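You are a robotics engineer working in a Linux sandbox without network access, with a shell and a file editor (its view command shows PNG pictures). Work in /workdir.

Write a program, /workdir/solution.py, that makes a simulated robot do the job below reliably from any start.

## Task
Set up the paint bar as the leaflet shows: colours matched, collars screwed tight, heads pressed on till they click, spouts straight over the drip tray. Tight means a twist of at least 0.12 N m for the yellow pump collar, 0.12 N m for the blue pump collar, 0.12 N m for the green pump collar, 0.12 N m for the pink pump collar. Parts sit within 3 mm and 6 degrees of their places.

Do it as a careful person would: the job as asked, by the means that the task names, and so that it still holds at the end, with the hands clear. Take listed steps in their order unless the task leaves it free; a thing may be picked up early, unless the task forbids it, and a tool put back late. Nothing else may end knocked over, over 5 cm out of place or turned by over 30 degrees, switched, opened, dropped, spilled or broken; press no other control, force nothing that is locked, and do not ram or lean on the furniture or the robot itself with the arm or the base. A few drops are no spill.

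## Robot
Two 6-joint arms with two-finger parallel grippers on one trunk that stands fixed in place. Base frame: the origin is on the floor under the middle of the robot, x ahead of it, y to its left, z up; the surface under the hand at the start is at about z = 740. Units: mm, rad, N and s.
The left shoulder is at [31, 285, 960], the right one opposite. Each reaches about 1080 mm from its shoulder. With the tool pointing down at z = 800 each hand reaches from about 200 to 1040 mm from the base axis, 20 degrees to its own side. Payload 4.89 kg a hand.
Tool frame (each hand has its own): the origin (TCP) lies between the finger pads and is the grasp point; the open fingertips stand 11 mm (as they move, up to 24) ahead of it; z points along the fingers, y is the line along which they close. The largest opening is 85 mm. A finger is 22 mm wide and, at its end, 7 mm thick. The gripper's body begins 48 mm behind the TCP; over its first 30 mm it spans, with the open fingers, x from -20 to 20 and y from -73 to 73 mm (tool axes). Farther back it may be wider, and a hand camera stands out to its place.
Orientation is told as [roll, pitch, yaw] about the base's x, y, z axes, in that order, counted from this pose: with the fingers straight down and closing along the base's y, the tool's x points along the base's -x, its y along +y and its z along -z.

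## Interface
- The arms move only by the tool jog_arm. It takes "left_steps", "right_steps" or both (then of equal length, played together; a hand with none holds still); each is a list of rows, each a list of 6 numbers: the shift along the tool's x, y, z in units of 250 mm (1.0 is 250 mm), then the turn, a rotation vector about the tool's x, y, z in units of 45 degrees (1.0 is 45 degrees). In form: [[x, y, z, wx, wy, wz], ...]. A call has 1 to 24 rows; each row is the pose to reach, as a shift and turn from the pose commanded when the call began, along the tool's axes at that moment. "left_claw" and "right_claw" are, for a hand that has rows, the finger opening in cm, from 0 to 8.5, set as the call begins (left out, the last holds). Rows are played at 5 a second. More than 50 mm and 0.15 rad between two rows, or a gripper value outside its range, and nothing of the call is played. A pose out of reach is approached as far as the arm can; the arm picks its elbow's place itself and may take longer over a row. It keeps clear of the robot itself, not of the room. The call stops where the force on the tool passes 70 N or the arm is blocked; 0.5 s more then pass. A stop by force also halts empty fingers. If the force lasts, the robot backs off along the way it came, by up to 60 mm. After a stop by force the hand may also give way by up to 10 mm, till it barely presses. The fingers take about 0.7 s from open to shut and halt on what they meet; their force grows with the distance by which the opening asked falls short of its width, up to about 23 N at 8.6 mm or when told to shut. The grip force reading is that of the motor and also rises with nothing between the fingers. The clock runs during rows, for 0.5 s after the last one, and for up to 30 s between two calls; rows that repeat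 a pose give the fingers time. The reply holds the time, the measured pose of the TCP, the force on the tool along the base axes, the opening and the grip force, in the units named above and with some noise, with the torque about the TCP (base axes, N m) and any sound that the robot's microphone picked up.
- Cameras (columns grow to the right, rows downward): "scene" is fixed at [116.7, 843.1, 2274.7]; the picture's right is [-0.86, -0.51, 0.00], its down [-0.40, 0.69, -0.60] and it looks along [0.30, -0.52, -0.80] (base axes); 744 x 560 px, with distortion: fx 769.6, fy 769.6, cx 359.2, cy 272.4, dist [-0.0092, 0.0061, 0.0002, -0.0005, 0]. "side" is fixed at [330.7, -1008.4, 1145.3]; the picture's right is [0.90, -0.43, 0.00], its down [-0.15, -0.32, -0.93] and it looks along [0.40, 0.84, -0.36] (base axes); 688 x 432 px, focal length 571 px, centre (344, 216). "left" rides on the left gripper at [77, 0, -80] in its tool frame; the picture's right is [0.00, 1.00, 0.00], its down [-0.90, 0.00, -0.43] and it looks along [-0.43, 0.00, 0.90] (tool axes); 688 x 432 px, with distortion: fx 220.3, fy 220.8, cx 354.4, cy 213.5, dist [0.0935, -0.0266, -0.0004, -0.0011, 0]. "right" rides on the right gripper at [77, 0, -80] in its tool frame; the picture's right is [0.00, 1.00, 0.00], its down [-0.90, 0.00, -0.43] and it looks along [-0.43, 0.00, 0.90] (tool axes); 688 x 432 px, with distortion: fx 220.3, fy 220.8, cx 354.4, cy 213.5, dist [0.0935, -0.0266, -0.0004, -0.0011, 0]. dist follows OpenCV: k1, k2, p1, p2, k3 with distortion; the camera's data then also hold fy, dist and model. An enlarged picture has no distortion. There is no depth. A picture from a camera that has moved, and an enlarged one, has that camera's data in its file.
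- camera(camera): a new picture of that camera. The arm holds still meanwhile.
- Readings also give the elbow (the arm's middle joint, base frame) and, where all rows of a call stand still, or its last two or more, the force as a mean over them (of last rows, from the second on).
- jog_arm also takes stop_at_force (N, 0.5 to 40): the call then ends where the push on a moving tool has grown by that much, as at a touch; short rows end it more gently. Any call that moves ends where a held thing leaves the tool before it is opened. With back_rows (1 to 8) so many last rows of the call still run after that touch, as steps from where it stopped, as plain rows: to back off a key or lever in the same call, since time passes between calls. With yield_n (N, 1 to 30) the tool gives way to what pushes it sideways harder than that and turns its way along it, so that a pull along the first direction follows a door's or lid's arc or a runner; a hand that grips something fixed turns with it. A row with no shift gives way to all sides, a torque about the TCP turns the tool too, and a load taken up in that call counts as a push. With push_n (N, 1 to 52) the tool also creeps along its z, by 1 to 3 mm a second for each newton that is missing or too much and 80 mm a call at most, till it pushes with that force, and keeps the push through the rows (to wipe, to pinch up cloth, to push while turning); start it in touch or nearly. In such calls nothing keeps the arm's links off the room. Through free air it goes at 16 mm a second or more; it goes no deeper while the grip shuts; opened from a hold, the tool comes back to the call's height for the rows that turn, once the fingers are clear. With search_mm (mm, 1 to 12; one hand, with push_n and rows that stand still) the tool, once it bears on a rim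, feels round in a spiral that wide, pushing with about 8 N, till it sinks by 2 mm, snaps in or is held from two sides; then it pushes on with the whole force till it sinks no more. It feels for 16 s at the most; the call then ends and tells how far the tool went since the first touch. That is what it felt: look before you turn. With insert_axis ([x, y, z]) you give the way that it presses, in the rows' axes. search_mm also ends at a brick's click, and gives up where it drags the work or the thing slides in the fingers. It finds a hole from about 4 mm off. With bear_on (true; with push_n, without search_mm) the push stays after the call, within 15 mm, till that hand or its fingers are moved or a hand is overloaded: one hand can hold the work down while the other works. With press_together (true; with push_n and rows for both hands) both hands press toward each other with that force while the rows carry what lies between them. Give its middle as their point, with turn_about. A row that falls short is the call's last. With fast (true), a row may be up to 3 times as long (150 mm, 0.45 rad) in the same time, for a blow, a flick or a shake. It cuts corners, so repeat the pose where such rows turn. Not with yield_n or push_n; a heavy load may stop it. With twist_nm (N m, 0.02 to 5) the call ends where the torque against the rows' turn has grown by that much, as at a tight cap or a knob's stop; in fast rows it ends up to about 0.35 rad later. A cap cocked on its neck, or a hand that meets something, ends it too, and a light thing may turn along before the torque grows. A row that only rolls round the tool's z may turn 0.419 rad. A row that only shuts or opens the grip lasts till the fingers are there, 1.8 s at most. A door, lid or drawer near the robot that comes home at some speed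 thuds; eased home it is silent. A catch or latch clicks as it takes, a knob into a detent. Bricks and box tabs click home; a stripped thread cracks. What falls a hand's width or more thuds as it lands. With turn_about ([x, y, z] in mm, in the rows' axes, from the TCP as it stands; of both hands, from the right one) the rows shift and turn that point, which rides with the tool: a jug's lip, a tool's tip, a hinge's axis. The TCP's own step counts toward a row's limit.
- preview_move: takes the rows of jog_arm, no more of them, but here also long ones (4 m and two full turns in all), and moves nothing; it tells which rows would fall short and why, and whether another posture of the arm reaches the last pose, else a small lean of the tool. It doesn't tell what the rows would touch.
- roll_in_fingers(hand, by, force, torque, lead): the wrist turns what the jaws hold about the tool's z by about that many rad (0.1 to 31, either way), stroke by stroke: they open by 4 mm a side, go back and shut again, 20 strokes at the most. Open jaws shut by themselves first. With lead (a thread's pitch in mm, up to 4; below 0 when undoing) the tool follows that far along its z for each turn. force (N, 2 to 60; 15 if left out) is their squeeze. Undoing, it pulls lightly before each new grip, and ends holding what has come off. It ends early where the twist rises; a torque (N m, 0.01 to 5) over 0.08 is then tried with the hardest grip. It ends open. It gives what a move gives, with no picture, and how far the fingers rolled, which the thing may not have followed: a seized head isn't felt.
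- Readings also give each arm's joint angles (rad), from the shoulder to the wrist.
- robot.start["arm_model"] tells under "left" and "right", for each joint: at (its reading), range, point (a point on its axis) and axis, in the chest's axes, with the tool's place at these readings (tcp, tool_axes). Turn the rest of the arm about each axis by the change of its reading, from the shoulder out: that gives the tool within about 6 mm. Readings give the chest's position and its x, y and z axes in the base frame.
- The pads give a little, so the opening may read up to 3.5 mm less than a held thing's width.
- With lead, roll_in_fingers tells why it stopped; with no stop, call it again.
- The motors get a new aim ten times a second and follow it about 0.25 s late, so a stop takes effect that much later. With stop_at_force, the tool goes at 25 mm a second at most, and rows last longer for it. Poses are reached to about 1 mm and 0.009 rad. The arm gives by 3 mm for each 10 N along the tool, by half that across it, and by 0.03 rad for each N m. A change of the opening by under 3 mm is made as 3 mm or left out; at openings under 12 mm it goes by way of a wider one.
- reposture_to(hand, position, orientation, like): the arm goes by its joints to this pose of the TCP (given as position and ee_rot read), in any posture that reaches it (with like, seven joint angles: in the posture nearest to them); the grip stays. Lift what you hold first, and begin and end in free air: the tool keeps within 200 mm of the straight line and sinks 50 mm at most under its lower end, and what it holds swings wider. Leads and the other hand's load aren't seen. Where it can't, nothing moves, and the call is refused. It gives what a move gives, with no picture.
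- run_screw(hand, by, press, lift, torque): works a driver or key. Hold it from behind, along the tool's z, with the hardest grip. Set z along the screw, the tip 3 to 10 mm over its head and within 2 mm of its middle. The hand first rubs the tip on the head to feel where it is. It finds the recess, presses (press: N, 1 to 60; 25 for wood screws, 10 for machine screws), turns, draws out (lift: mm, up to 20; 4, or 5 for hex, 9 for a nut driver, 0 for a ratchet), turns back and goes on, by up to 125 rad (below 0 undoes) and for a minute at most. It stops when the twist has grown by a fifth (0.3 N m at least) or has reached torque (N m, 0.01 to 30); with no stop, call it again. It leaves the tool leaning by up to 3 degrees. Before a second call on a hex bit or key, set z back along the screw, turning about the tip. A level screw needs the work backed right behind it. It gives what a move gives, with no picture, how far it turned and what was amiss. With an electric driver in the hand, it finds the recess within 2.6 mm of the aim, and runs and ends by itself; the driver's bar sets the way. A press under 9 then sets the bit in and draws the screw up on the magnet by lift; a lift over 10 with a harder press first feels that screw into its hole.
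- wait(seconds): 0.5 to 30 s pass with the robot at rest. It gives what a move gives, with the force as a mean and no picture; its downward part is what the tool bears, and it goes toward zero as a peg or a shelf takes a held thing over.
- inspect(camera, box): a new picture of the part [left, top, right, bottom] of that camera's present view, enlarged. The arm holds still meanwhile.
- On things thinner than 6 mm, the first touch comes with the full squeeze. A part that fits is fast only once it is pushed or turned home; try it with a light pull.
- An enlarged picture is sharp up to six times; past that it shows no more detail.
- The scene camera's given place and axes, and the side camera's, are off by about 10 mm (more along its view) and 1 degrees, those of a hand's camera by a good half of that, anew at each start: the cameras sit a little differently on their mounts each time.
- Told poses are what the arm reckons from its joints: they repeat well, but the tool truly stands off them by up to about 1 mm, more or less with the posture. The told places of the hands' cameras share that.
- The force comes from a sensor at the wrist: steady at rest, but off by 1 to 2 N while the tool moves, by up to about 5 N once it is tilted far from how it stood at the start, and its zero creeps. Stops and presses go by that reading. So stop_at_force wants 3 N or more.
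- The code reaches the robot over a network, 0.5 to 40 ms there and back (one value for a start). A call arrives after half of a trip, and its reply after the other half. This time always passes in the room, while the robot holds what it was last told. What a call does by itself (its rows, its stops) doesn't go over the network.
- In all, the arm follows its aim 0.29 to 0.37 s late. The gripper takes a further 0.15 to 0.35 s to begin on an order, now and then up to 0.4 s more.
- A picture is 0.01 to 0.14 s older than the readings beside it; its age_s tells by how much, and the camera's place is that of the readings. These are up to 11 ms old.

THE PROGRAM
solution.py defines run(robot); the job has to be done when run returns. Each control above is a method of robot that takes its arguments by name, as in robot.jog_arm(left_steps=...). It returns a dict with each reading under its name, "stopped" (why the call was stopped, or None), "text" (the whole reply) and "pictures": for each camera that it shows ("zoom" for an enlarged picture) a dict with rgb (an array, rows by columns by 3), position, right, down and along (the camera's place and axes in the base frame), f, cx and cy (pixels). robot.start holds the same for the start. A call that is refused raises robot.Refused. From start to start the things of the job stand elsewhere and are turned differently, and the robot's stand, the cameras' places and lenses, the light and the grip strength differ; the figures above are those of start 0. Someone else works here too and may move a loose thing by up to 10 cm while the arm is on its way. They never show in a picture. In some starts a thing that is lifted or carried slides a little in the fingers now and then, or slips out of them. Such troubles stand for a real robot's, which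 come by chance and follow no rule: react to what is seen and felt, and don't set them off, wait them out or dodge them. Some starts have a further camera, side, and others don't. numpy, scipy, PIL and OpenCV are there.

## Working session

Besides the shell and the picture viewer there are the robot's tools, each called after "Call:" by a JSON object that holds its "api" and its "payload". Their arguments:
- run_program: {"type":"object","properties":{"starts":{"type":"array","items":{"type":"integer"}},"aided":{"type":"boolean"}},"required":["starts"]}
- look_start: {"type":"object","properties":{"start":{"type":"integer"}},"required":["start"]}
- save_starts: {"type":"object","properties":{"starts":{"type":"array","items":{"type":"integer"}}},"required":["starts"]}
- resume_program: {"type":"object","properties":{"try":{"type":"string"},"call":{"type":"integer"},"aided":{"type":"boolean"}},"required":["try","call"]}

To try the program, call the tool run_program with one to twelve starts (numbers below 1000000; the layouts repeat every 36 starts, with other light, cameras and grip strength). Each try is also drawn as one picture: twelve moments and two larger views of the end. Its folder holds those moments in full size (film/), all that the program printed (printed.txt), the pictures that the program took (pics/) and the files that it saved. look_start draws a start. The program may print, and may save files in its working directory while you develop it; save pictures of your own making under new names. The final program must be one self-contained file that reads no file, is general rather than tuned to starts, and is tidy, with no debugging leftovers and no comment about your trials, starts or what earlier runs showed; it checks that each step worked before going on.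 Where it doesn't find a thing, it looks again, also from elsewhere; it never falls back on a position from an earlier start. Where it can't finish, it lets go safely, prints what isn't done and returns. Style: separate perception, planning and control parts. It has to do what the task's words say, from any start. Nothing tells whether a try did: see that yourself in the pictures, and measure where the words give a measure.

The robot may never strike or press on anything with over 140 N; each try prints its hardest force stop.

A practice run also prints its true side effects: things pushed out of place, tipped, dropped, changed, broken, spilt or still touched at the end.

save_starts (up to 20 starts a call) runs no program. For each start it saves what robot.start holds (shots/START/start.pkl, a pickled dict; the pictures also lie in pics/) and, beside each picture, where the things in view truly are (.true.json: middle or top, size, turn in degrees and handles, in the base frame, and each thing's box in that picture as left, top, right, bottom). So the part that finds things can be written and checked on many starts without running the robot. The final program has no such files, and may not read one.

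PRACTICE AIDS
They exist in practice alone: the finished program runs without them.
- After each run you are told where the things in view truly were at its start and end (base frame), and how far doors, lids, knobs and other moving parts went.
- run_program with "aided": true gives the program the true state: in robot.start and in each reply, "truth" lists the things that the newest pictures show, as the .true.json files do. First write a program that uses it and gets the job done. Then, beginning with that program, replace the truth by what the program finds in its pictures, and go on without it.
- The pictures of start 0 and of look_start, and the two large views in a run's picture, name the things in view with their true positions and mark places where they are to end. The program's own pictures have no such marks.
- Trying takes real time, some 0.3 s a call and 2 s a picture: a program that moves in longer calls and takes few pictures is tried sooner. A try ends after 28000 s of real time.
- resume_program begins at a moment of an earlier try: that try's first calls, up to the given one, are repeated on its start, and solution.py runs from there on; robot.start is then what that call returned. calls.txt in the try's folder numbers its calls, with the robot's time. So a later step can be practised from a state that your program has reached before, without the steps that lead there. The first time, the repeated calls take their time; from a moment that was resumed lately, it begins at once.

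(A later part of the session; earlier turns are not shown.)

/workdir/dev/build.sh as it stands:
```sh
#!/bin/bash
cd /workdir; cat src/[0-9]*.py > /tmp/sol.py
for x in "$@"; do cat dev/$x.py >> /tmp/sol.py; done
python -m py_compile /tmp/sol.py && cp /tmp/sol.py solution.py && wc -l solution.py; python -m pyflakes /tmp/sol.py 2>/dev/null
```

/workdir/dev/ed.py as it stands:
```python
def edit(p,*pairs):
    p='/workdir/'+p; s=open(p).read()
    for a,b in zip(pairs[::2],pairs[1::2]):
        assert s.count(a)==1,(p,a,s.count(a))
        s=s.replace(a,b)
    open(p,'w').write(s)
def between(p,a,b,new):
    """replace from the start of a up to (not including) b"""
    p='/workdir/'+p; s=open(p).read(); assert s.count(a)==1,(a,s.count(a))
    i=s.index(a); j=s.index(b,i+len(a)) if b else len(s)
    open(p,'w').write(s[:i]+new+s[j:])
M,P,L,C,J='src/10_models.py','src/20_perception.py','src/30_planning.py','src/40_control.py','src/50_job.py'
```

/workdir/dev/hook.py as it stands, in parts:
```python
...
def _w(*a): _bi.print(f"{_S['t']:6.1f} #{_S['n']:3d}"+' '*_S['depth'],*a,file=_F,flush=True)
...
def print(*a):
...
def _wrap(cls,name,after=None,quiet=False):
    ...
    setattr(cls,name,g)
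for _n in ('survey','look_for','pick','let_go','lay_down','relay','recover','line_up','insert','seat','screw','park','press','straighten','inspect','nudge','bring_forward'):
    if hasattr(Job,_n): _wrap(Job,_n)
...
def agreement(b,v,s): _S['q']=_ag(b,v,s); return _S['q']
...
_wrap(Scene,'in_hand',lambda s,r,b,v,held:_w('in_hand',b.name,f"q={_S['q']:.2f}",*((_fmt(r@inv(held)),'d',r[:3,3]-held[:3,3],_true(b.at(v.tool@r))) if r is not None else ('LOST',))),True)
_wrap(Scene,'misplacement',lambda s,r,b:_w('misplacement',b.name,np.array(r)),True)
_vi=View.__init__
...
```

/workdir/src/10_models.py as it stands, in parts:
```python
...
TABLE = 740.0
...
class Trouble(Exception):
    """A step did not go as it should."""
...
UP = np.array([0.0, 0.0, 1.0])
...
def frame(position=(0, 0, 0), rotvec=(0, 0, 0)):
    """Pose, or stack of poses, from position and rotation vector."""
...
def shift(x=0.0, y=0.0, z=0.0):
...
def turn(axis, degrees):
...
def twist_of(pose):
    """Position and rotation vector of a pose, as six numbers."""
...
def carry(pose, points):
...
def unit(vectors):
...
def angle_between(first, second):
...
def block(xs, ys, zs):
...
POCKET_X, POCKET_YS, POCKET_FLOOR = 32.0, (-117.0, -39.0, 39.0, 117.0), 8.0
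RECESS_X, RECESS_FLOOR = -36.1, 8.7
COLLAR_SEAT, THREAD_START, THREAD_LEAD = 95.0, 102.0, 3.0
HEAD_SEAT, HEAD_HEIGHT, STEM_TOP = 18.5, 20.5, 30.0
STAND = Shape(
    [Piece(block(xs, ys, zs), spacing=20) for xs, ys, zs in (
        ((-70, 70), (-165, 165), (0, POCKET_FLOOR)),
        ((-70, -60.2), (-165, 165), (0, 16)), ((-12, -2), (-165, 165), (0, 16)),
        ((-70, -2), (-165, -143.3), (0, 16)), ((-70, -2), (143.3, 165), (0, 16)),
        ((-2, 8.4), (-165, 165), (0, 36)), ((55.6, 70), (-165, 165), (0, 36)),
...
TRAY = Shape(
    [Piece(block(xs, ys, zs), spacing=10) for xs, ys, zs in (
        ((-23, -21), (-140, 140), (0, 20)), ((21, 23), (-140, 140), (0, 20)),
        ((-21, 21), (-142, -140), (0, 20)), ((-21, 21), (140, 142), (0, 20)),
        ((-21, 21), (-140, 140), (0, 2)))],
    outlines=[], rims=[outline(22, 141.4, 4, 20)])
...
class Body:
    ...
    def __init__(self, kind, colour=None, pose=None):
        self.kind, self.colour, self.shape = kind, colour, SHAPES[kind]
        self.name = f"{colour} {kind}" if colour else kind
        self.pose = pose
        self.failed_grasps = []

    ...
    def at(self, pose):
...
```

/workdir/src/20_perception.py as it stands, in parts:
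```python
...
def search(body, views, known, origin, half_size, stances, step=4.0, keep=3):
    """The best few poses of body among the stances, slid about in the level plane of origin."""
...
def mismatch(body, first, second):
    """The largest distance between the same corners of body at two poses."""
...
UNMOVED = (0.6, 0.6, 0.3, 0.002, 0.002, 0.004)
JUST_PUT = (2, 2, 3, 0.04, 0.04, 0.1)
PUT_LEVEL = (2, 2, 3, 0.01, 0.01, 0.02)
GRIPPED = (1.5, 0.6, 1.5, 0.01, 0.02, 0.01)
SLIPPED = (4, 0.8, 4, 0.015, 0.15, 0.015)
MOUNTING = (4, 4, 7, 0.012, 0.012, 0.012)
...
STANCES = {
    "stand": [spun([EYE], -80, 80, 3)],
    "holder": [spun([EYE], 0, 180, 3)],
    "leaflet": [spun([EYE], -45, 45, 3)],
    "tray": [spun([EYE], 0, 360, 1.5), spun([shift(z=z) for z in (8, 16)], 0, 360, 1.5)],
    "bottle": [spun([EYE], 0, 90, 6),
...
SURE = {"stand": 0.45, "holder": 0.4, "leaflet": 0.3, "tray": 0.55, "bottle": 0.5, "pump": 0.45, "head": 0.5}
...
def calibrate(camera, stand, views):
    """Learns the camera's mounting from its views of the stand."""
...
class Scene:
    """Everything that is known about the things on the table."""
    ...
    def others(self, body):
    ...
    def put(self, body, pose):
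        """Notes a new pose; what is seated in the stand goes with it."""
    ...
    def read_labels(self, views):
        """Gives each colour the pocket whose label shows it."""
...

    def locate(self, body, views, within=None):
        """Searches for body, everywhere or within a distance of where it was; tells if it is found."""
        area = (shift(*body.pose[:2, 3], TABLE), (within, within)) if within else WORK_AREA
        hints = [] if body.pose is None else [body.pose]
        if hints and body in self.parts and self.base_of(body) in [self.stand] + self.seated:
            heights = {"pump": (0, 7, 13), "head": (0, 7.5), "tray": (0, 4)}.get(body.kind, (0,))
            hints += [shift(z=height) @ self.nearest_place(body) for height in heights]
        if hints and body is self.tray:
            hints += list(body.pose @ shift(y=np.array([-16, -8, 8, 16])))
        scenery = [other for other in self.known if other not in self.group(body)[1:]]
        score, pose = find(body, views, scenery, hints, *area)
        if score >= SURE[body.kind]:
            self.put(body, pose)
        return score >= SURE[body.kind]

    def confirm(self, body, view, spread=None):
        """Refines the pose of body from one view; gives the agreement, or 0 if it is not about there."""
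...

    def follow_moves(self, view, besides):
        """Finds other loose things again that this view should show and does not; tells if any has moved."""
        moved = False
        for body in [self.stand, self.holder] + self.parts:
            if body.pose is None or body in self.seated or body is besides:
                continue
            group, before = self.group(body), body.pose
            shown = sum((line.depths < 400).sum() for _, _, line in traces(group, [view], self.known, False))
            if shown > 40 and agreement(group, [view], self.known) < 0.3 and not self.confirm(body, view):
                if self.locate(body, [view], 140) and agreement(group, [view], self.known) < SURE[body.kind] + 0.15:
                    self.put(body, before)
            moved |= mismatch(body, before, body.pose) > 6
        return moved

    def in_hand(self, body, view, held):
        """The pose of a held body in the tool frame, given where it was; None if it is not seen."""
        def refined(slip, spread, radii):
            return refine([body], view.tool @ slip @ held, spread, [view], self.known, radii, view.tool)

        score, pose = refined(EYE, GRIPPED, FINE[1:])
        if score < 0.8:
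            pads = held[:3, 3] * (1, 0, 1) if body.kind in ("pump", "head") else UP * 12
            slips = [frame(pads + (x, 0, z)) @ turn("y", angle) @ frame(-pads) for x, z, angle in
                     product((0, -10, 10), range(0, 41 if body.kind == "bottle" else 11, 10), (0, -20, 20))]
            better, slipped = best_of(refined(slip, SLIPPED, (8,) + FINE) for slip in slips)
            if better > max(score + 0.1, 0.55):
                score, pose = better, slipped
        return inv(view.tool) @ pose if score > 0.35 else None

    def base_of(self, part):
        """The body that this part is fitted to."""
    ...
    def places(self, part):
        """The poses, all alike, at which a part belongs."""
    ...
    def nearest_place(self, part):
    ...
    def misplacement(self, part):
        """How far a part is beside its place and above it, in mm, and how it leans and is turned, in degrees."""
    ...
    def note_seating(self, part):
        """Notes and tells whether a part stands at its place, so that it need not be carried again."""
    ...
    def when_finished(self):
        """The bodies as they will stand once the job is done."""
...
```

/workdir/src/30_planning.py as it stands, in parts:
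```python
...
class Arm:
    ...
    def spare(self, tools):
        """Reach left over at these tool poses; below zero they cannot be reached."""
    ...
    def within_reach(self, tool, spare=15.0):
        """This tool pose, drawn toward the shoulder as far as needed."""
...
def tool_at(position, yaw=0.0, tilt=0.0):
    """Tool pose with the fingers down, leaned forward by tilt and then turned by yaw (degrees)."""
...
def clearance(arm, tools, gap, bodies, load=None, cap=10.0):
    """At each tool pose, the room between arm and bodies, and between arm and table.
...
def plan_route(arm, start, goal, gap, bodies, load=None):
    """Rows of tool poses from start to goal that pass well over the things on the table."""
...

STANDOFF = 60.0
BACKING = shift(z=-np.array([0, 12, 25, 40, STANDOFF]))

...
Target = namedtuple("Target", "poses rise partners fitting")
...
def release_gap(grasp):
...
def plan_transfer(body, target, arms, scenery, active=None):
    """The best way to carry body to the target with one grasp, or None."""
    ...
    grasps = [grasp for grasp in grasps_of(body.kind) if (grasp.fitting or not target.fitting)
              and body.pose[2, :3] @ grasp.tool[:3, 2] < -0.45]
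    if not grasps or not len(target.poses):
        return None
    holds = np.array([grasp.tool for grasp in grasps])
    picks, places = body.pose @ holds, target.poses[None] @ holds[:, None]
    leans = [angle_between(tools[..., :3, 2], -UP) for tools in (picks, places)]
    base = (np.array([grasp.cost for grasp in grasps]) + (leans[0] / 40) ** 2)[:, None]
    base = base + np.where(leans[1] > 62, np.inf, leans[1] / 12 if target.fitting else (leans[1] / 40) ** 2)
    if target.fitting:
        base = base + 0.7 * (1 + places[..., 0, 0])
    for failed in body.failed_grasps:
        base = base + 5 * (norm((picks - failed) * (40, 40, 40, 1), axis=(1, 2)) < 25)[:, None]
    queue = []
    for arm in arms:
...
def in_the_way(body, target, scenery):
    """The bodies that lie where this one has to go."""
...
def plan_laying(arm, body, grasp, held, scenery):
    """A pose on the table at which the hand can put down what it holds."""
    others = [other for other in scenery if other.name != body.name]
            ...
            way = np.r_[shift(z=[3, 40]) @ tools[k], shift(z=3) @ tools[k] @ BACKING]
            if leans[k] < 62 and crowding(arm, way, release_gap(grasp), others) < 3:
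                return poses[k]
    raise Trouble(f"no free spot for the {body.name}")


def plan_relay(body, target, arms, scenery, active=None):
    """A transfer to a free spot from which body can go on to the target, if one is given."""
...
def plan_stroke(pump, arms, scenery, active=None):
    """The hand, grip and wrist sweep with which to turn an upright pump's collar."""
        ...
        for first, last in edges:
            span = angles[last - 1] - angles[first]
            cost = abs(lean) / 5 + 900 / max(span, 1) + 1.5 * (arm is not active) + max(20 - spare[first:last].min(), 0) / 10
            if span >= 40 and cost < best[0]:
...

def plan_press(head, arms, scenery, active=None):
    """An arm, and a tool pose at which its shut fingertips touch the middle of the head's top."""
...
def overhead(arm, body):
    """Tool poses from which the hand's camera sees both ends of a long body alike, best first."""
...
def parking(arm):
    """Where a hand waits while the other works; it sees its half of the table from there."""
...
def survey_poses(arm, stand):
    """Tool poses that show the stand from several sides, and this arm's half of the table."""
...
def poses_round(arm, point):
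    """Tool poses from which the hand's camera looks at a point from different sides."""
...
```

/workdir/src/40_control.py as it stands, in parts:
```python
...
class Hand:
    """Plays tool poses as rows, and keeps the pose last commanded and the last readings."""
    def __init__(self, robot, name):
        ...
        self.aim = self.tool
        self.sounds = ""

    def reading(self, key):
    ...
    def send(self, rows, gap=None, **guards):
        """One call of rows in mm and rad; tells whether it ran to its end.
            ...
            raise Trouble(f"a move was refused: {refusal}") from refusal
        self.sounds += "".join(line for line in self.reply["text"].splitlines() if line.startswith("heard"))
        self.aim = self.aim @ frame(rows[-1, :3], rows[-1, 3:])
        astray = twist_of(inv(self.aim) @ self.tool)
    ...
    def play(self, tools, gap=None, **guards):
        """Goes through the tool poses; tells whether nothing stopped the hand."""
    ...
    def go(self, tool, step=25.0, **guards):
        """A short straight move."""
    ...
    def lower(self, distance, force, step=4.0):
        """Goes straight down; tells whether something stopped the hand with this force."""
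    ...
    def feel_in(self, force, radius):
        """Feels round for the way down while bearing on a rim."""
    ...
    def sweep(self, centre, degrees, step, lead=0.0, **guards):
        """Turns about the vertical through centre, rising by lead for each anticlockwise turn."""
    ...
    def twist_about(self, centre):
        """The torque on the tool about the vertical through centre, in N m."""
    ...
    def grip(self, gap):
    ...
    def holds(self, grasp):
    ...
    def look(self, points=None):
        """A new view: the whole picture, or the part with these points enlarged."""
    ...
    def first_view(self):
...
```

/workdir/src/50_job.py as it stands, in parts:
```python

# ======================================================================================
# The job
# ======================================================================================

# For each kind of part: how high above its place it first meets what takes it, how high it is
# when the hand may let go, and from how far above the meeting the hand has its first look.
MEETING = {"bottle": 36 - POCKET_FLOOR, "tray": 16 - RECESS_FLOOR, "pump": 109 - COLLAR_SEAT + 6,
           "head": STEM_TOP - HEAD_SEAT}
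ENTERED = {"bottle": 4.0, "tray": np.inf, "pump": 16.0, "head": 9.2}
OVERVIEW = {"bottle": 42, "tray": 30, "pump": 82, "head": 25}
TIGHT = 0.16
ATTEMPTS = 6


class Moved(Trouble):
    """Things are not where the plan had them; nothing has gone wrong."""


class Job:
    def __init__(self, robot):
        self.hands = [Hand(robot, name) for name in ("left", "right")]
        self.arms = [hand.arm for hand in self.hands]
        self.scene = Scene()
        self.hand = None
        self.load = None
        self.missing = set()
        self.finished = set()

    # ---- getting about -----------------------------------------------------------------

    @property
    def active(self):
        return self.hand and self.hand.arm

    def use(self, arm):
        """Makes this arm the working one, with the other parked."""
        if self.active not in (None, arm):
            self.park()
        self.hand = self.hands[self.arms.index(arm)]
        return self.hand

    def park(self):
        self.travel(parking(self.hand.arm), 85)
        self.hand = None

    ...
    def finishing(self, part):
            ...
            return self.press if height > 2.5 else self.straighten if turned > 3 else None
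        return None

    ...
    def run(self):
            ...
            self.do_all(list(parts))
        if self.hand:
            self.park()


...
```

```bash
cd /workdir && python - <<'E'
exec(open('dev/ed.py').read())
edit(P,'''    def locate(self, body, views, within=None):
        """Searches for body, everywhere or within a distance of where it was; tells if it is found."""''',
'''    def locate(self, body, views, within=None, least=0.0):
        """Searches for body, everywhere or within a distance of where it was; tells if it is found."""''',
'''            hints += [shift(z=height) @ self.nearest_place(body) for height in heights]
''','''            turns = range(0, 360, 30) if body.kind == "head" else (0,)
            hints += [self.nearest_place(body) @ shift(z=height) @ turn("z", angle)
                      for height, angle in product(heights, turns)]
''',
'''        if score >= SURE[body.kind]:
            self.put(body, pose)
        return score >= SURE[body.kind]
''','''        if score < max(SURE[body.kind], least):
            return False
        self.put(body, pose)
        return True
''',
'''    def follow_moves(self, view, besides):''','''    def follow(self, body, view):
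        """Checks in one view whether body has stayed or been moved nearby; tells if it is seen."""
        score = self.confirm(body, view)
        if body is self.tray:
            return self.locate(body, [view], 140, score + 0.04) or score > 0
        return score > 0.7 or self.locate(body, [view], 140, score + 0.1) or score > 0

    def follow_moves(self, view, besides):''',
'''                if self.locate(body, [view], 140) and agreement(group, [view], self.known) < SURE[body.kind] + 0.15:
                    self.put(body, before)
''','''                self.locate(body, [view], 140, SURE[body.kind] + 0.15)
''',
'''PUT_LEVEL = (2, 2, 3, 0.01, 0.01, 0.02)
''','''PUT_LEVEL = (2, 2, 3, 0.01, 0.01, 0.02)
SWIVELLED = (0.8, 0.8, 0.8, 0.01, 0.01, 0.2)
''')
edit(C,'''        self.sounds = ""
''','''        self.clicks = 0
''','''        self.sounds += "".join(line for line in self.reply["text"].splitlines() if line.startswith("heard"))
''','''        self.clicks += any(line.startswith("heard") and ("snap" in line or "click" in line)
                           for line in self.reply["text"].splitlines())
''')
open('src/50_job.py','w').write('''

# ======================================================================================
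# The job
# ======================================================================================

# Heights above its place at which a part first meets what takes it, at which the hand may let it
# go, and at which the hand looks at both; and the force with which it is pushed home.
Fitting = namedtuple("Fitting", "meeting entered overview push")
FITTINGS = {"bottle": Fitting(36 - POCKET_FLOOR, 4.0, 70, 9),
            "pump": Fitting(179 - COLLAR_SEAT, 26.0, 104, 9),
            "tray": Fitting(16 - RECESS_FLOOR, 2.5, 38, 9),
            "head": Fitting(STEM_TOP - HEAD_SEAT, 6.5, 36, 17)}
TIGHT, TIGHTENING = 0.15, 0.2
PATIENCE = 7.0

# What the working hand holds: the body, the grasp, its pose in the tool frame and where it lay.
Load = namedtuple("Load", "body grasp held origin")


class Moved(Trouble):
    """Things are not where the plan had them; the hand is empty and clear."""


class Lost(Trouble):
    """A thing is nowhere to be seen."""


class Job:
    def __init__(self, robot):
        self.hands = [Hand(robot, name) for name in ("left", "right")]
        self.arms = [hand.arm for hand in self.hands]
        self.scene = Scene()
        self.hand = None
        self.load = None
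        self.missing = set()
        self.fastened = set()
        self.effort = dict.fromkeys(self.scene.parts, 0.0)

    # ---- getting about -----------------------------------------------------------------

    @property
    def active(self):
        return self.hand and self.hand.arm

    def use(self, arm):
        """Makes this arm the working one, with the other parked."""
        if self.active not in (None, arm):
            self.park()
        self.hand = self.hands[self.arms.index(arm)]
        return self.hand

    def park(self):
        self.travel(parking(self.hand.arm), 85)
        self.hand = None

    def travel(self, tool, gap=None):
        """Takes the working hand, with what it holds, over the things to a tool pose."""
        hand, body = self.hand, self.load and self.load.body
        cargo = body and carry(self.load.held, body.shape.skin)
        if body and body.kind == "bottle":
            cargo = np.r_[cargo, cargo - 25 * tool[2, :3]]
        route = plan_route(hand.arm, hand.aim, tool, max(gap or 0, hand.gap), self.scene.others(body), cargo)
        if not hand.play(route, gap):
            raise Trouble(f"the {hand.name} hand was stopped on its way: {hand.reply['stopped']}")
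        if body:
            body.pose = hand.tool @ self.load.held

    def back_off(self, distance=STANDOFF):
        """Draws the open hand away from what it stands at."""
        hand, shares = self.hand, np.linspace(0.1, 1, 5)[:, None]
        back = -hand.aim[:3, 2]
        inward = unit(np.r_[hand.arm.base[:2] - hand.aim[:2, 3], 0])
        ways = [frame(shares * distance * way) @ hand.aim
                for way in (back, unit(back + UP), UP, unit(back + 0.3 * inward))]
        rooms = [clearance(hand.arm, way, hand.gap, self.scene.known, cap=4)[0].min()
                 + min(hand.arm.spare(way).min(), 0) for way in ways]
        hand.go(hand.arm.within_reach(ways[int(np.argmax(np.round(rooms)))][-1], -2))

    # ---- finding things ----------------------------------------------------------------

    def views_from(self, arm, tools, points=None):
        """Yields a view from each of these tool poses that the hand can get to."""
        self.use(arm)
        for tool in tools:
            if arm.spare(tool) > 0 and np.min(clearance(arm, tool[None], 85, self.scene.known, cap=30)) > 20:
                self.travel(tool, 85)
                yield self.hand.look(points)

    def survey(self):
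        """Finds the stand, learns both cameras' mountings on it, and finds everything else."""
        scene, views = self.scene, [hand.first_view() for hand in self.hands]
        for hand in self.hands:
            hand.play(hand.arm.between(hand.aim, parking(hand.arm)))
            views.append(hand.look())
        middle = [tool_at((x, 0, TABLE + 360), 0, 12) for x in (500, 620, 400)]
        more = self.views_from(self.arms[0], middle)
        while not (poses := search(scene.stand, views, [], shift(760, 0, TABLE), (320, 320), STANCES["stand"][0])):
            views.append(next(more, None))
            if views[-1] is None:
                raise Lost("the stand is not to be seen")
        scene.stand.pose = poses[0]
        scene.room.pose = frame(poses[0][:3, 3])
        for hand in reversed(self.hands):
            views += self.views_from(hand.arm, survey_poses(hand.arm, scene.stand))
            if calibrate(hand.camera, scene.stand, views) < SURE["stand"]:
                raise Trouble(f"the {hand.name} camera's views of the stand do not agree")
        scene.read_labels(views)
        for body in [scene.leaflet, scene.holder] + scene.parts:
            if not scene.locate(body, views) and body in scene.parts:
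                self.missing.add(body)

    def look_for(self, body):
        """Looks for a body: first round where it was, then all over the table."""
        scene, views = self.scene, []
        last = scene.holder.pose if body.pose is None else body.pose
        rounds = [(arm, survey_poses(arm, scene.stand) + [parking(arm)]) for arm in self.arms]
        if last is not None:
            arm = max(self.arms, key=lambda arm: arm.side * last[1, 3] + 150 * (arm is self.active))
            rounds = [(arm, poses_round(arm, last[:3, 3]))] + rounds[::arm.side]
        for arm, tools in rounds:
            for view in self.views_from(arm, tools):
                views.append(view)
                scene.follow_moves(view, body)
                if len(views) > 1 and scene.locate(body, views):
                    self.missing.discard(body)
                    if body in scene.parts:
                        scene.note_seating(body)
                    return
        raise Lost(f"the {body.name} is not to be seen")

    def look_over(self, tray):
        """A view that shows the whole tray from above."""
        views = self.views_from(self.active, overhead(self.active, tray), carry(tray.pose, 1.25 * TRAY.box))
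        return next(views, None) or self.hand.look()

    def find_again(self, body, view):
        """Checks in this view that things lie where the plan has them."""
        scene, planned = self.scene, body.pose
        if not scene.follow(body, view):
            self.missing.add(body)
            raise Moved(f"the {body.name} is gone")
        if scene.follow_moves(view, body) or mismatch(body, planned, body.pose) > 7:
            raise Moved(f"something has moved at the {body.name}")

    def check_stand(self, view):
        """Notes where the stand now is, with all that is seated in it."""
        if not (self.scene.confirm(self.scene.stand, view) or self.scene.follow(self.scene.stand, self.hand.look())):
            self.missing.add(self.scene.stand)
            raise Trouble("the stand is not where it was")

    # ---- picking up and putting down ---------------------------------------------------

    def approach(self, body, grasp):
        """Brings the open hand before a body, and makes sure that it lies as planned."""
        if body.kind == "tray":
            self.find_again(body, self.look_over(body))
        overseen = body.pose
        self.travel(body.pose @ grasp.tool @ BACKING[-1], grasp.opening)
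        self.find_again(body, self.hand.look())
        if body.kind == "tray":
            body.pose = overseen

    def take(self, body, plan):
        """Shuts the fingers on a body."""
        grasp, hand = plan.grasp, self.use(plan.arm)
        self.approach(body, grasp)
        tool = body.pose @ grasp.tool
        body.tried_grasps.append(tool)
        hand.go(tool @ shift(z=-40))
        if not hand.go(tool, 5, stop_at_force=6) and norm(hand.tool[:3, 3] - tool[:3, 3]) > 3:
            raise Trouble(f"the fingers met something at the {body.name}")
        hand.grip(0)
        if not hand.holds(grasp):
            raise Trouble(f"the fingers missed the {body.name}")
        along_pads = twist_of(inv(hand.tool) @ tool) * (1, 0, 1, 0, 1, 0)
        self.load = Load(body, grasp, frame(along_pads[:3], along_pads[3:]) @ inv(grasp.tool), body.pose)

    def pick(self, body, plan):
        self.take(body, plan)
        self.fastened.discard(body)
        if not self.hand.play(plan.exit @ self.hand.aim):
            raise Trouble(f"the {body.name} did not come along")
        body.pose = self.hand.tool @ self.load.held
        self.check_grip()

    def let_go(self):
        (body, grasp, held, _), self.load = self.load, None
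        self.scene.put(body, self.hand.tool @ held)
        self.hand.grip(release_gap(grasp))
        self.back_off()

    def check_grip(self):
        if not self.hand.holds(self.load.grasp):
            raise Trouble(f"the {self.load.body.name} has slipped out")

    def check_load(self, points):
        """Looks at the held body and these points, and notes how it sits in the fingers; gives the view.

        What is pinched at a thin part is mostly hidden by the fingers, and is taken to sit as it did."""
        body, grasp, held, _ = self.load
        self.check_grip()
        view = self.hand.look(np.r_[carry(self.hand.tool @ held, body.shape.box), points])
        if grasp.width > 15:
            self.load = self.load._replace(held=self.scene.in_hand(body, view, held))
        body.pose = view.tool @ self.load.held
        return view

    def lay_down(self, pose):
        """Puts the held body down at this pose."""
        hand = self.hand
        self.travel(hand.arm.within_reach(shift(z=50) @ pose @ inv(self.load.held), 0))
        self.check_load(carry(pose, self.load.body.shape.box))
        tool = shift(z=20) @ pose @ inv(self.load.held)
        if hand.arm.spare(tool) > 0 and angle_between(tool[:3, 2], -UP) < STEEPEST + 4:
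            hand.go(tool)
        hand.lower(60, 3.5)
        self.let_go()

    def relay(self, body, plan):
        """Carries a body to a spot where it is easier to take."""
        self.pick(body, plan)
        self.lay_down(plan.goal)
        if body.kind == "head" and body.pose[2, 2] < 0.99:
            self.missing.add(body)

    # ---- clearing up after trouble -----------------------------------------------------

    def put_aside(self):
        """Lifts the held body clear and lays it on a free spot, or else where it came from."""
        hand, (body, grasp, held, origin) = self.hand, self.load
        rise = self.scene.nearest_place(body)[2, 3] + FITTINGS[body.kind].overview - (hand.tool @ held)[2, 3]
        if norm((hand.tool @ held - self.scene.nearest_place(body))[:2, 3]) < 30 and rise > 0:
            hand.go(hand.arm.within_reach(shift(z=rise) @ hand.aim, -2))
        pose = plan_laying(hand.arm, body, grasp, held, self.scene.known)
        self.lay_down(origin if pose is None else pose)

    def set_down(self):
        """Lowers the held body onto whatever is under it, and lets go."""
        lowest = carry(self.hand.tool @ self.load.held, self.load.body.shape.box)[:, 2].min()
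        self.hand.lower(max(lowest - TABLE, 0) + 10, 3.5)
        self.let_go()

    def withdraw(self):
        """Opens the empty hand and draws it back; what has slipped out is taken to lie below."""
        if self.load:
            (body, _, held, _), self.load = self.load, None
            pose = self.hand.tool @ held
            body.pose = shift(z=TABLE - carry(pose, body.shape.box)[:, 2].min()) @ pose
        self.hand.grip(max(self.hand.gap + 12, 25))
        self.back_off()

    def recover(self, body):
        """After trouble: empties the hand safely and draws it back; the body has to be found anew."""
        self.missing.add(body)
        for step in (self.put_aside, self.set_down, self.withdraw) if self.hand else ():
            holding = self.load and self.hand.holds(self.load.grasp)
            try:
                if holding and body in self.scene.seated:
                    return self.let_go()
                if holding or step == self.withdraw:
                    return step()
            except Trouble as trouble:
                print(trouble)

    # ---- putting parts in their places -------------------------------------------------

    def target(self, part):
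        scene, height = self.scene, THREAD_START - COLLAR_SEAT if part.kind == "pump" else 0
        rise = FITTINGS[part.kind].overview - height
        return Target(shift(z=height) @ scene.places(part), rise, (scene.stand, scene.base_of(part)), True)

    def height_of(self, part):
        """How far the held part is above its place."""
        return (self.hand.tool @ self.load.held)[2, 3] - self.scene.nearest_place(part)[2, 3]

    def line_up(self, part):
        """Looks at the held part and its place, and brings it straight down till they nearly meet."""
        scene, hand, (meeting, _, overview, _) = self.scene, self.hand, FITTINGS[part.kind]
        half_x, half_y = {"bottle": (62, 62), "tray": (50, 170)}.get(part.kind, (32, 32))
        surroundings = block((-half_x, half_x), (-half_y, half_y), (-12, 28))
        for _ in range(3):
            view = self.check_load(carry(scene.nearest_place(part), surroundings))
            self.check_stand(view)
            if part.kind == "head":
                scene.confirm(scene.base_of(part), view, UNMOVED)
            tool = scene.nearest_place(part) @ inv(self.load.held)
            if hand.arm.spare(shift(z=meeting) @ tool) < 0 or angle_between(tool[:3, 2], -UP) > STEEPEST + 6:
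                raise Trouble(f"the {part.name} has turned too far in the fingers")
            level = shift(z=max(hand.aim[2, 3] - tool[2, 3], meeting + 8)) @ tool
            if mismatch(part, part.pose, level @ self.load.held) < 20:
                break
            self.travel(shift(z=overview) @ tool)
        hand.go(level)
        if not hand.go(shift(z=meeting + 3) @ tool, 5, stop_at_force=6) and self.height_of(part) > meeting + 6:
            raise Trouble(f"the {part.name} met something on its way down")

    def insert(self, part):
        """Lowers the held part into what takes it."""
        hand, (meeting, entered, overview, push) = self.hand, FITTINGS[part.kind]
        for attempt in range(3):
            self.line_up(part)
            hand.lower(meeting + 7, 4.5, 3)
            if self.height_of(part) > meeting - 2 and (attempt or part.kind != "pump"):
                hand.feel_in(9, 6 if part.kind == "pump" else 3)
            if meeting - 2 >= self.height_of(part) and (self.height_of(part) > entered or part.kind == "head"):
                hand.lower(self.height_of(part) + push / 2, push, 27 / push)
            self.check_grip()
            if self.height_of(part) <= entered:
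                return
            hand.go(shift(z=overview - self.height_of(part)) @ hand.aim)
        raise Trouble(f"the {part.name} does not go in")

    def check_seat(self, part):
        """Looks whether a part that has been let go stands at its place."""
        scene, tray = self.scene, part.kind == "tray"
        view = self.look_over(part) if tray else self.hand.look()
        scene.confirm(scene.stand, view)
        if not (scene.confirm(part, view, PUT_LEVEL if tray else JUST_PUT) and scene.note_seating(part)):
            self.missing.add(part)
            raise Moved(f"the {part.name} is not seen at its place")

    def seat(self, part, plan):
        """Carries a part to its place and leaves it there."""
        self.pick(part, plan)
        self.travel(shift(z=self.target(part).rise) @ plan.goal @ plan.grasp.tool)
        clicks = self.hand.clicks
        self.insert(part)
        if part.kind == "head" and self.hand.clicks > clicks:
            self.fastened.add(part)
        self.let_go()
        self.check_seat(part)

    # ---- screwing and pressing ---------------------------------------------------------

    def turn_collar(self, pump, gripping, degrees, torque, pushing):
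        """One stroke: grips the collar, turns it and lets go; gives the highest torque that is certain."""
        hand, centre = self.hand, pump.pose[:3, 3]
        upright = gripping[2, 2] < -0.999
        if not hand.go(frame(centre) @ gripping, 5, stop_at_force=8):
            raise Trouble(f"the fingers met something at the {pump.name}")
        slack = hand.twist_about(centre)
        hand.grip(0)
        if not 28 < hand.gap < 37:
            raise Trouble(f"the fingers missed the {pump.name}")
        guards, step = {}, 2.5
        if pushing:
            guards, step = {"push_n": 4, "insert_axis": (-gripping[2, :3]).tolist()}, 15 if upright else 8
            hand.send(np.zeros((3, 6)), **guards)
        axis = (hand.aim @ inv(gripping))[:3, 3]
        before = hand.twist_about(axis) - slack
        free = hand.sweep(axis, degrees, step, THREAD_LEAD, twist_nm=torque, **guards)
        twist = hand.twist_about(axis) - slack if free else before - np.sign(degrees) * torque
        moved = twist_of(hand.tool @ inv(frame(centre) @ gripping) @ frame(centre))
        pump.pose = frame(np.r_[centre[:2], max(moved[2], self.scene.nearest_place(pump)[2, 3])])
        hand.grip(43)
        back = np.sign(degrees) * np.degrees(moved[5])
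        hand.sweep(axis, -np.sign(degrees) * ((back + 10) % 360 - 10), 23 if upright else 8)
        return abs(twist)

    def screw(self, pump):
        """Runs a pump's collar down its bottle's thread and tightens it."""
        scene = self.scene
        stroke = plan_stroke(pump, self.arms, scene.known, self.active)
        if stroke is None:
            raise Trouble(f"no hand can turn the {pump.name}")
        hand, gripping = self.use(stroke.arm), turn("z", stroke.start) @ stroke.grip
        self.travel(hand.arm.within_reach(frame(pump.pose[:3, 3]) @ gripping @ shift(z=-45), 1), 48)
        self.check_stand(hand.look())
        pump.pose = frame(np.r_[scene.nearest_place(pump)[:2, 3], pump.pose[2, 3]])
        hand.go(hand.arm.within_reach(shift(z=22) @ pump.pose @ gripping, -2))
        for _ in range(int(1500 / stroke.span) + 3):
            if self.turn_collar(pump, gripping, 15 - stroke.span, 0.1, True) > 0.07 \\
                    and self.turn_collar(pump, gripping, -30, TIGHTENING, False) > TIGHT:
                break
        else:
            raise Trouble(f"the {pump.name} does not get tight")
        self.back_off()
        self.check_seat(pump)
        if scene.misplacement(pump)[1] > 3:
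            raise Moved(f"the {pump.name} is stuck above its seat")
        pump.pose = scene.nearest_place(pump)
        self.fastened.add(pump)

    def press(self, head):
        """Presses a head home with the shut fingertips."""
        arm, tool = plan_press(head, self.arms, self.scene.known, self.active)
        hand = self.use(arm)
        self.travel(shift(z=25) @ tool, 0)
        hand.go(shift(z=6) @ tool)
        if hand.lower(28, 28, 2):
            self.fastened.add(head)
        self.back_off(45)
        hand.grip(60)
        head.pose = shift(z=-self.scene.misplacement(head)[1] / 2) @ head.pose
        self.check_seat(head)

    def straighten(self, head):
        """Turns a head on its stem till the spout points straight over the tray."""
        place = self.scene.nearest_place(head)
        plan = plan_transfer(head, Target(place[None], 0, (), True), self.arms, self.scene.known, self.active)
        if plan is None:
            raise Trouble(f"no hand can turn the {head.name}")
        self.take(head, plan)
        self.hand.sweep(head.pose[:3, 3], np.degrees(twist_of(place @ inv(head.pose))[5]), 8)
        self.let_go()
        self.check_seat(head)

    # ---- the order of the work ---------------------------------------------------------

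    def finishing(self, part):
        """What a seated part still needs: a method that does it, or None."""
        if part.kind == "pump" and part not in self.fastened:
            return self.screw
        if part.kind == "head":
            _, height, _, turned = self.scene.misplacement(part)
            if part not in self.fastened or height > 3.5:
                return self.press
            if turned > 3:
                return self.straighten
        return None

    def done(self, part):
        return part in self.scene.seated and part not in self.missing and not self.finishing(part)

    def next_step(self, parts):
        """The part that is easiest to go on with, and a function that does its next step."""
        scene = self.scene
        if scene.stand in self.missing:
            return parts[0], partial(self.look_for, scene.stand)
        for part in parts:
            if part in self.missing:
                return part, partial(self.look_for, part)
        for part in parts:
            if part in scene.seated:
                return part, partial(self.finishing(part), part)
        blockers = {part: in_the_way(part, self.target(part), scene.known) for part in parts}
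        for planner, action in ((plan_transfer, self.seat), (plan_relay, self.relay)):
            plans = [(planner(part, self.target(part), self.arms, scene.known, self.active), part)
                     for part in parts if not blockers[part]]
            plans = [entry for entry in plans if entry[0]]
            if plans:
                plan, part = min(plans, key=lambda entry: entry[0].cost)
                return part, partial(action, part, plan)
        for blocker in sum(blockers.values(), []):
            if blocker in self.missing:
                return blocker, partial(self.look_for, blocker)
            plan = blocker in scene.parts and plan_relay(blocker, None, self.arms, scene.known, self.active)
            if plan:
                return blocker, partial(self.relay, blocker, plan)
        return None, None

    def attempt(self, part, step):
        """Does one step for a part, and clears up if it fails."""
        self.effort[part] += 0.3
        try:
            step()
        except Trouble as trouble:
            print(trouble)
            if isinstance(trouble, Lost):
                self.effort[part] += 3
            elif not isinstance(trouble, Moved):
                self.effort[part] += 0.7
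                self.recover(part)

    def do_all(self, parts):
        """Works at these parts till each is done or has failed too often."""
        scene = self.scene
        while True:
            left = [part for part in parts if not self.done(part) and self.effort[part] < PATIENCE
                    and (scene.base_of(part) is scene.stand or self.done(scene.base_of(part)))]
            part, step = self.next_step(left) if left else (None, None)
            if part is None or self.effort[part] >= PATIENCE:
                return
            self.attempt(part, step)

    def bring_forward(self):
        """Fetches small parts from behind the stand that would be out of reach once it is full."""
        scene, future = self.scene, self.scene.when_finished()
        for part in [*scene.pumps.values(), *scene.heads.values()]:
            if part in self.missing or part.pose[0, 3] < scene.stand.pose[0, 3]:
                continue
            later, now = (plan_relay(part, None, self.arms, bodies, self.active) for bodies in (future, scene.known))
            if now and (not later or later.cost > now.cost + 6):
                self.attempt(part, partial(self.relay, part, now))

    def inspect(self):
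        """Looks the whole bar over, and notes heads that are no longer as they were left."""
        scene, arm = self.scene, self.active or self.arms[0]
        tools = poses_round(arm, carry(scene.stand.pose, UP * 130)[0])
        for view in self.views_from(arm, tools, carry(scene.stand.pose, STAND.box * (1, 1, 4))):
            self.check_stand(view)
            for head in scene.heads.values():
                if head in scene.seated and not scene.confirm(head, view, SWIVELLED):
                    self.missing.add(head)
            return

    def run(self):
        scene = self.scene
        self.survey()
        self.bring_forward()
        for _ in range(3):
            for parts in (scene.bottles.values(), scene.pumps.values(), [scene.tray], scene.heads.values()):
                self.do_all(list(parts))
            self.inspect()
            if all(map(self.done, scene.parts)):
                break


def run(robot):
    job = Job(robot)
    for step in (job.run, job.park):
        try:
            step()
        except Trouble as trouble:
            print(trouble)
    undone = [part.name for part in job.scene.parts if not job.done(part)]
    print("Not done: " + ", ".join(undone) if undone else "The paint bar is set up.")
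''')
edit(J,'''        self.travel(parking(self.hand.arm), 85)
        self.hand = None''','''        if self.hand:
            self.travel(parking(self.hand.arm), 85)
        self.hand = None''')
edit(M,"self.failed_grasps = []","self.tried_grasps = []")
edit(L,"for failed in body.failed_grasps:","for tried in body.tried_grasps:","(picks - failed)","(picks - tried)",
"STANDOFF = 60.0\n","STANDOFF, STEEPEST = 60.0, 62.0\n","np.where(leans[1] > 62,","np.where(leans[1] > STEEPEST,","if leans[k] < 62 and","if leans[k] < STEEPEST and",
'''    raise Trouble(f"no free spot for the {body.name}")''','''    return None''',
'''A pose on the table at which the hand can put down what it holds."""''','''A pose on the table at which the hand can put down what it holds, or None."""''')
edit(P,'''given where it was; None if it is not seen."""''','''given the one that it had."""''',"return inv(view.tool) @ pose if score > 0.35 else None","return inv(view.tool) @ pose if score > 0.45 else held")
edit('dev/hook.py',"'screw','park'","'screw','put_aside','set_down','withdraw','park'","_wrap(Scene,'misplacement'","_wrap(Job,'turn_collar',lambda s,r,b,g,d,t,p:_w('stroke',d,'twist %.2f'%r,'z %.1f'%b.pose[2,3]),True)\n_wrap(Scene,'note_seating',lambda s,r,b:_w('seating',b.name,r,np.array(s.misplacement(b))),True)\n#")
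E
dev/build.sh hook
```

```text
1977 solution.py
```

```bash
cd /workdir && python - <<'E'
exec(open('dev/ed.py').read())
edit(J,'''        twist = hand.twist_about(axis) - slack if free else before - np.sign(degrees) * torque
        moved = twist_of(hand.tool @ inv(frame(centre) @ gripping) @ frame(centre))
''','''        if not free and "torque" not in hand.reply["stopped"]:
            raise Trouble(f"the hand was stopped at the {pump.name}: {hand.reply['stopped']}")
        twist = hand.twist_about(axis) - slack if free else before - np.sign(degrees) * torque
        moved = twist_of(hand.tool @ inv(gripping))
''')
edit(L,"            span = angles[last - 1] - angles[first]\n","            span = min(angles[last - 1] - angles[first], 190 if lean else 340)\n")
E
dev/build.sh hook; grep -h "stopped" runs/011_start3/calls.txt | head -3; grep -o "stopped.*" runs/011_start3/trace.txt | sed -E 's/row [0-9]+//' | sort | uniq -c | sort -rn | head -5
```

```text
1979 solution.py
     34 stopped in  (right hand): the torque grew by the amount asked; the commanded pose is now the measured one
      8 stopped in  (right hand): the force on the tool changed by as much as was asked; the commanded pose now lies on the row's line, as far along as t
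      3 stopped in  (left hand): the force on the tool changed by as much as was asked; the commanded pose now lies on the row's line, as far along as th
      3 stopped in  (left hand): the force on the tool changed by as much as was asked; the commanded pose now lies on the row's line, as far along as t
```

Call:
{"api": "run_program", "payload": {"starts": [3,17,0], "aided": true}}

```text
start 3: the program ran to its end; ended at 702 s after 371 calls; force stops 0; side effects: bar head blue is still touched; picture: runs/012_start3/film.png
truly, at the start (base frame, mm): drip tray middle [814.0, 176.0, 750.0], turned 4.0 degrees; square yellow bottle middle [849.0, 410.0, 789.0], turned 154.0 degrees; square blue bottle middle [653.0, 353.0, 789.0], turned -71.0 degrees; square green bottle middle [773.0, 290.0, 789.0], turned -94.0 degrees; square pink bottle middle [904.0, 275.0, 789.0], turned -149.0 degrees; yellow pump collar middle [770.0, -240.0, 756.0], turned -64.0 degrees; yellow pump head middle [660.0, -556.0, 750.0], turned 49.0 degrees; blue pump collar middle [609.0, -508.0, 756.0], turned -179.0 degrees; blue pump head middle [705.0, -319.0, 750.0], turned -94.0 degrees; green pump collar middle [602.0, -316.0, 756.0], turned 113.0 degrees; green pump head middle [611.0, -407.0, 750.0], turned -119.0 degrees; pink pump collar middle [845.0, -58.0, 756.0], turned -26.0 degrees; pink pump head middle [529.0, -118.0, 750.0], turned 64.0 degrees; paint bar stand middle [709.0, -40.0, 758.0], turned -90.0 degrees; pump holder middle [799.0, -375.0, 780.0], turned -90.0 degrees
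truly, at the end (base frame, mm): drip tray middle [673.0, -39.0, 759.0], turned -90.0 degrees; square yellow bottle middle [741.0, 77.0, 797.0], turned 91.0 degrees; square blue bottle middle [742.0, -1.0, 824.0], turned -90.0 degrees; square green bottle middle [741.0, -79.0, 797.0], turned -91.0 degrees; square pink bottle middle [741.0, -157.0, 797.0], turned -179.0 degrees; yellow pump collar middle [741.0, 77.0, 818.0], turned -117.0 degrees; yellow pump head middle [660.0, -556.0, 750.0], turned 49.0 degrees; blue pump collar middle [743.0, -1.0, 844.0], turned -54.0 degrees; blue pump head middle [720.0, -1.0, 899.0], turned -90.0 degrees; green pump collar middle [741.0, -79.0, 818.0], turned -54.0 degrees; green pump head middle [718.0, -79.0, 872.0], turned -90.0 degrees; pink pump collar middle [741.0, -157.0, 817.0], turned -97.0 degrees; pink pump head middle [529.0, -118.0, 750.0], turned 64.0 degrees; paint bar stand middle [709.0, -40.0, 758.0], turned -90.0 degrees; leaflet middle [1034.0, -87.0, 873.0], turned -87.0 degrees; pump holder middle [799.0, -375.0, 780.0], turned -90.0 degrees
[603s #311] the right hand fell short
[604s #312] the right hand fell short
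[614s #319] no hand can press on the green head
[626s #327] no hand can press on the green head
[638s #335] no hand can press on the green head
[650s #343] no hand can press on the green head
[701s #370] the right hand fell short
[702s #371] the right hand fell short
ABORT
wall 708 cpu 36 views 67

start 17: the program ran to its end; ended at 707 s after 368 calls; force stops 0; side effects: bar head yellow is still touched; picture: runs/012_start17/film.png
truly, at the start (base frame, mm): drip tray middle [796.0, 142.0, 750.0], turned -100.0 degrees; square yellow bottle middle [628.0, 390.0, 789.0], turned 137.0 degrees; square blue bottle middle [449.0, 249.0, 789.0], turned 89.0 degrees; square green bottle middle [589.0, 480.0, 789.0], turned -68.0 degrees; square pink bottle middle [526.0, 114.0, 789.0], turned -87.0 degrees; yellow pump collar middle [464.0, -191.0, 756.0], turned 160.0 degrees; yellow pump head middle [644.0, -489.0, 750.0], turned -175.0 degrees; blue pump collar middle [543.0, -48.0, 756.0], turned 180.0 degrees; blue pump head middle [447.0, -449.0, 750.0], turned 12.0 degrees; green pump collar middle [600.0, -333.0, 756.0], turned -173.0 degrees; green pump head middle [837.0, -395.0, 750.0], turned 30.0 degrees; pink pump collar middle [610.0, -238.0, 756.0], turned 153.0 degrees; pink pump head middle [486.0, -250.0, 750.0], turned -108.0 degrees; pump holder middle [732.0, -311.0, 780.0], turned -89.0 degrees; paint bar stand middle [659.0, 10.0, 758.0], turned -90.0 degrees
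truly, at the end (base frame, mm): drip tray middle [624.0, 11.0, 759.0], turned 90.0 degrees; square yellow bottle middle [691.0, 127.0, 797.0], turned 89.0 degrees; square blue bottle middle [691.0, 49.0, 797.0], turned 89.0 degrees; square green bottle middle [691.0, -29.0, 797.0], turned -91.0 degrees; square pink bottle middle [692.0, -108.0, 797.0], turned -90.0 degrees; yellow pump collar middle [692.0, 127.0, 817.0], turned -84.0 degrees; yellow pump head middle [668.0, 127.0, 871.0], turned -90.0 degrees; blue pump collar middle [691.0, 49.0, 818.0], turned -83.0 degrees; blue pump head middle [447.0, -449.0, 750.0], turned 12.0 degrees; green pump collar middle [691.0, -29.0, 818.0], turned 5.0 degrees; green pump head middle [837.0, -395.0, 750.0], turned 30.0 degrees; pink pump collar middle [692.0, -108.0, 818.0], turned -86.0 degrees; pink pump head middle [668.0, -108.0, 872.0], turned -90.0 degrees; paint bar stand middle [659.0, 10.0, 758.0], turned -90.0 degrees; leaflet middle [973.0, 19.0, 873.0], turned -89.0 degrees
[609s #309] the left hand fell short
[610s #310] the left hand fell short
[625s #318] no hand can press on the pink head
[638s #326] no hand can press on the pink head
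[650s #334] no hand can press on the pink head
[662s #342] no hand can press on the pink head
[674s #350] no hand can press on the pink head
[707s #368] the right hand fell short
ABORT
wall 714 cpu 37 views 66

start 0: the program ran to its end; ended at 798 s after 417 calls; force stops 0; side effects: none; picture: runs/012_start0/film.png
truly, at the start (base frame, mm): drip tray middle [916.0, 260.0, 750.0], turned 158.0 degrees; square yellow bottle middle [686.0, 373.0, 789.0], turned 140.0 degrees; square blue bottle middle [536.0, 6.0, 789.0], turned 24.0 degrees; square green bottle middle [584.0, 188.0, 789.0], turned 142.0 degrees; square pink bottle middle [497.0, 175.0, 789.0], turned -153.0 degrees; yellow pump collar middle [830.0, -557.0, 756.0], turned 59.0 degrees; yellow pump head middle [637.0, -582.0, 750.0], turned -6.0 degrees; blue pump collar middle [872.0, -55.0, 756.0], turned 105.0 degrees; blue pump head middle [547.0, -279.0, 750.0], turned 91.0 degrees; green pump collar middle [751.0, -423.0, 756.0], turned -52.0 degrees; green pump head middle [643.0, -270.0, 750.0], turned -83.0 degrees; pink pump collar middle [494.0, -341.0, 756.0], turned 169.0 degrees; pink pump head middle [901.0, -411.0, 750.0], turned 174.0 degrees; pump holder middle [772.0, -364.0, 780.0], turned -71.0 degrees; paint bar stand middle [709.0, -40.0, 758.0], turned -90.0 degrees
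truly, at the end (base frame, mm): drip tray middle [672.0, -41.0, 759.0], turned 90.0 degrees; square yellow bottle middle [742.0, 77.0, 797.0], turned 90.0 degrees; square blue bottle middle [740.0, -1.0, 797.0], turned 0.0 degrees; square green bottle middle [741.0, -79.0, 797.0], turned 90.0 degrees; square pink bottle middle [741.0, -157.0, 797.0], turned 179.0 degrees; yellow pump collar middle [742.0, 77.0, 818.0], turned -9.0 degrees; yellow pump head middle [718.0, 77.0, 872.0], turned -90.0 degrees; blue pump collar middle [740.0, -1.0, 818.0], turned -83.0 degrees; blue pump head middle [717.0, -1.0, 873.0], turned -90.0 degrees; green pump collar middle [741.0, -79.0, 817.0], turned -105.0 degrees; green pump head middle [717.0, -79.0, 872.0], turned -90.0 degrees; pink pump collar middle [741.0, -157.0, 818.0], turned -83.0 degrees; pink pump head middle [718.0, -157.0, 873.0], turned -90.0 degrees; paint bar stand middle [709.0, -40.0, 758.0], turned -90.0 degrees; leaflet middle [1021.0, -113.0, 873.0], turned -88.0 degrees
[632s #327] the right hand fell short
[633s #328] the right hand fell short
[708s #370] the right hand fell short
[709s #371] the right hand fell short
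[770s #400] the right hand fell short
[771s #401] the right hand fell short
[786s #409] no hand can press on the blue head
[798s #417] no hand can press on the blue head
ABORT
wall 822 cpu 38 views 73
```

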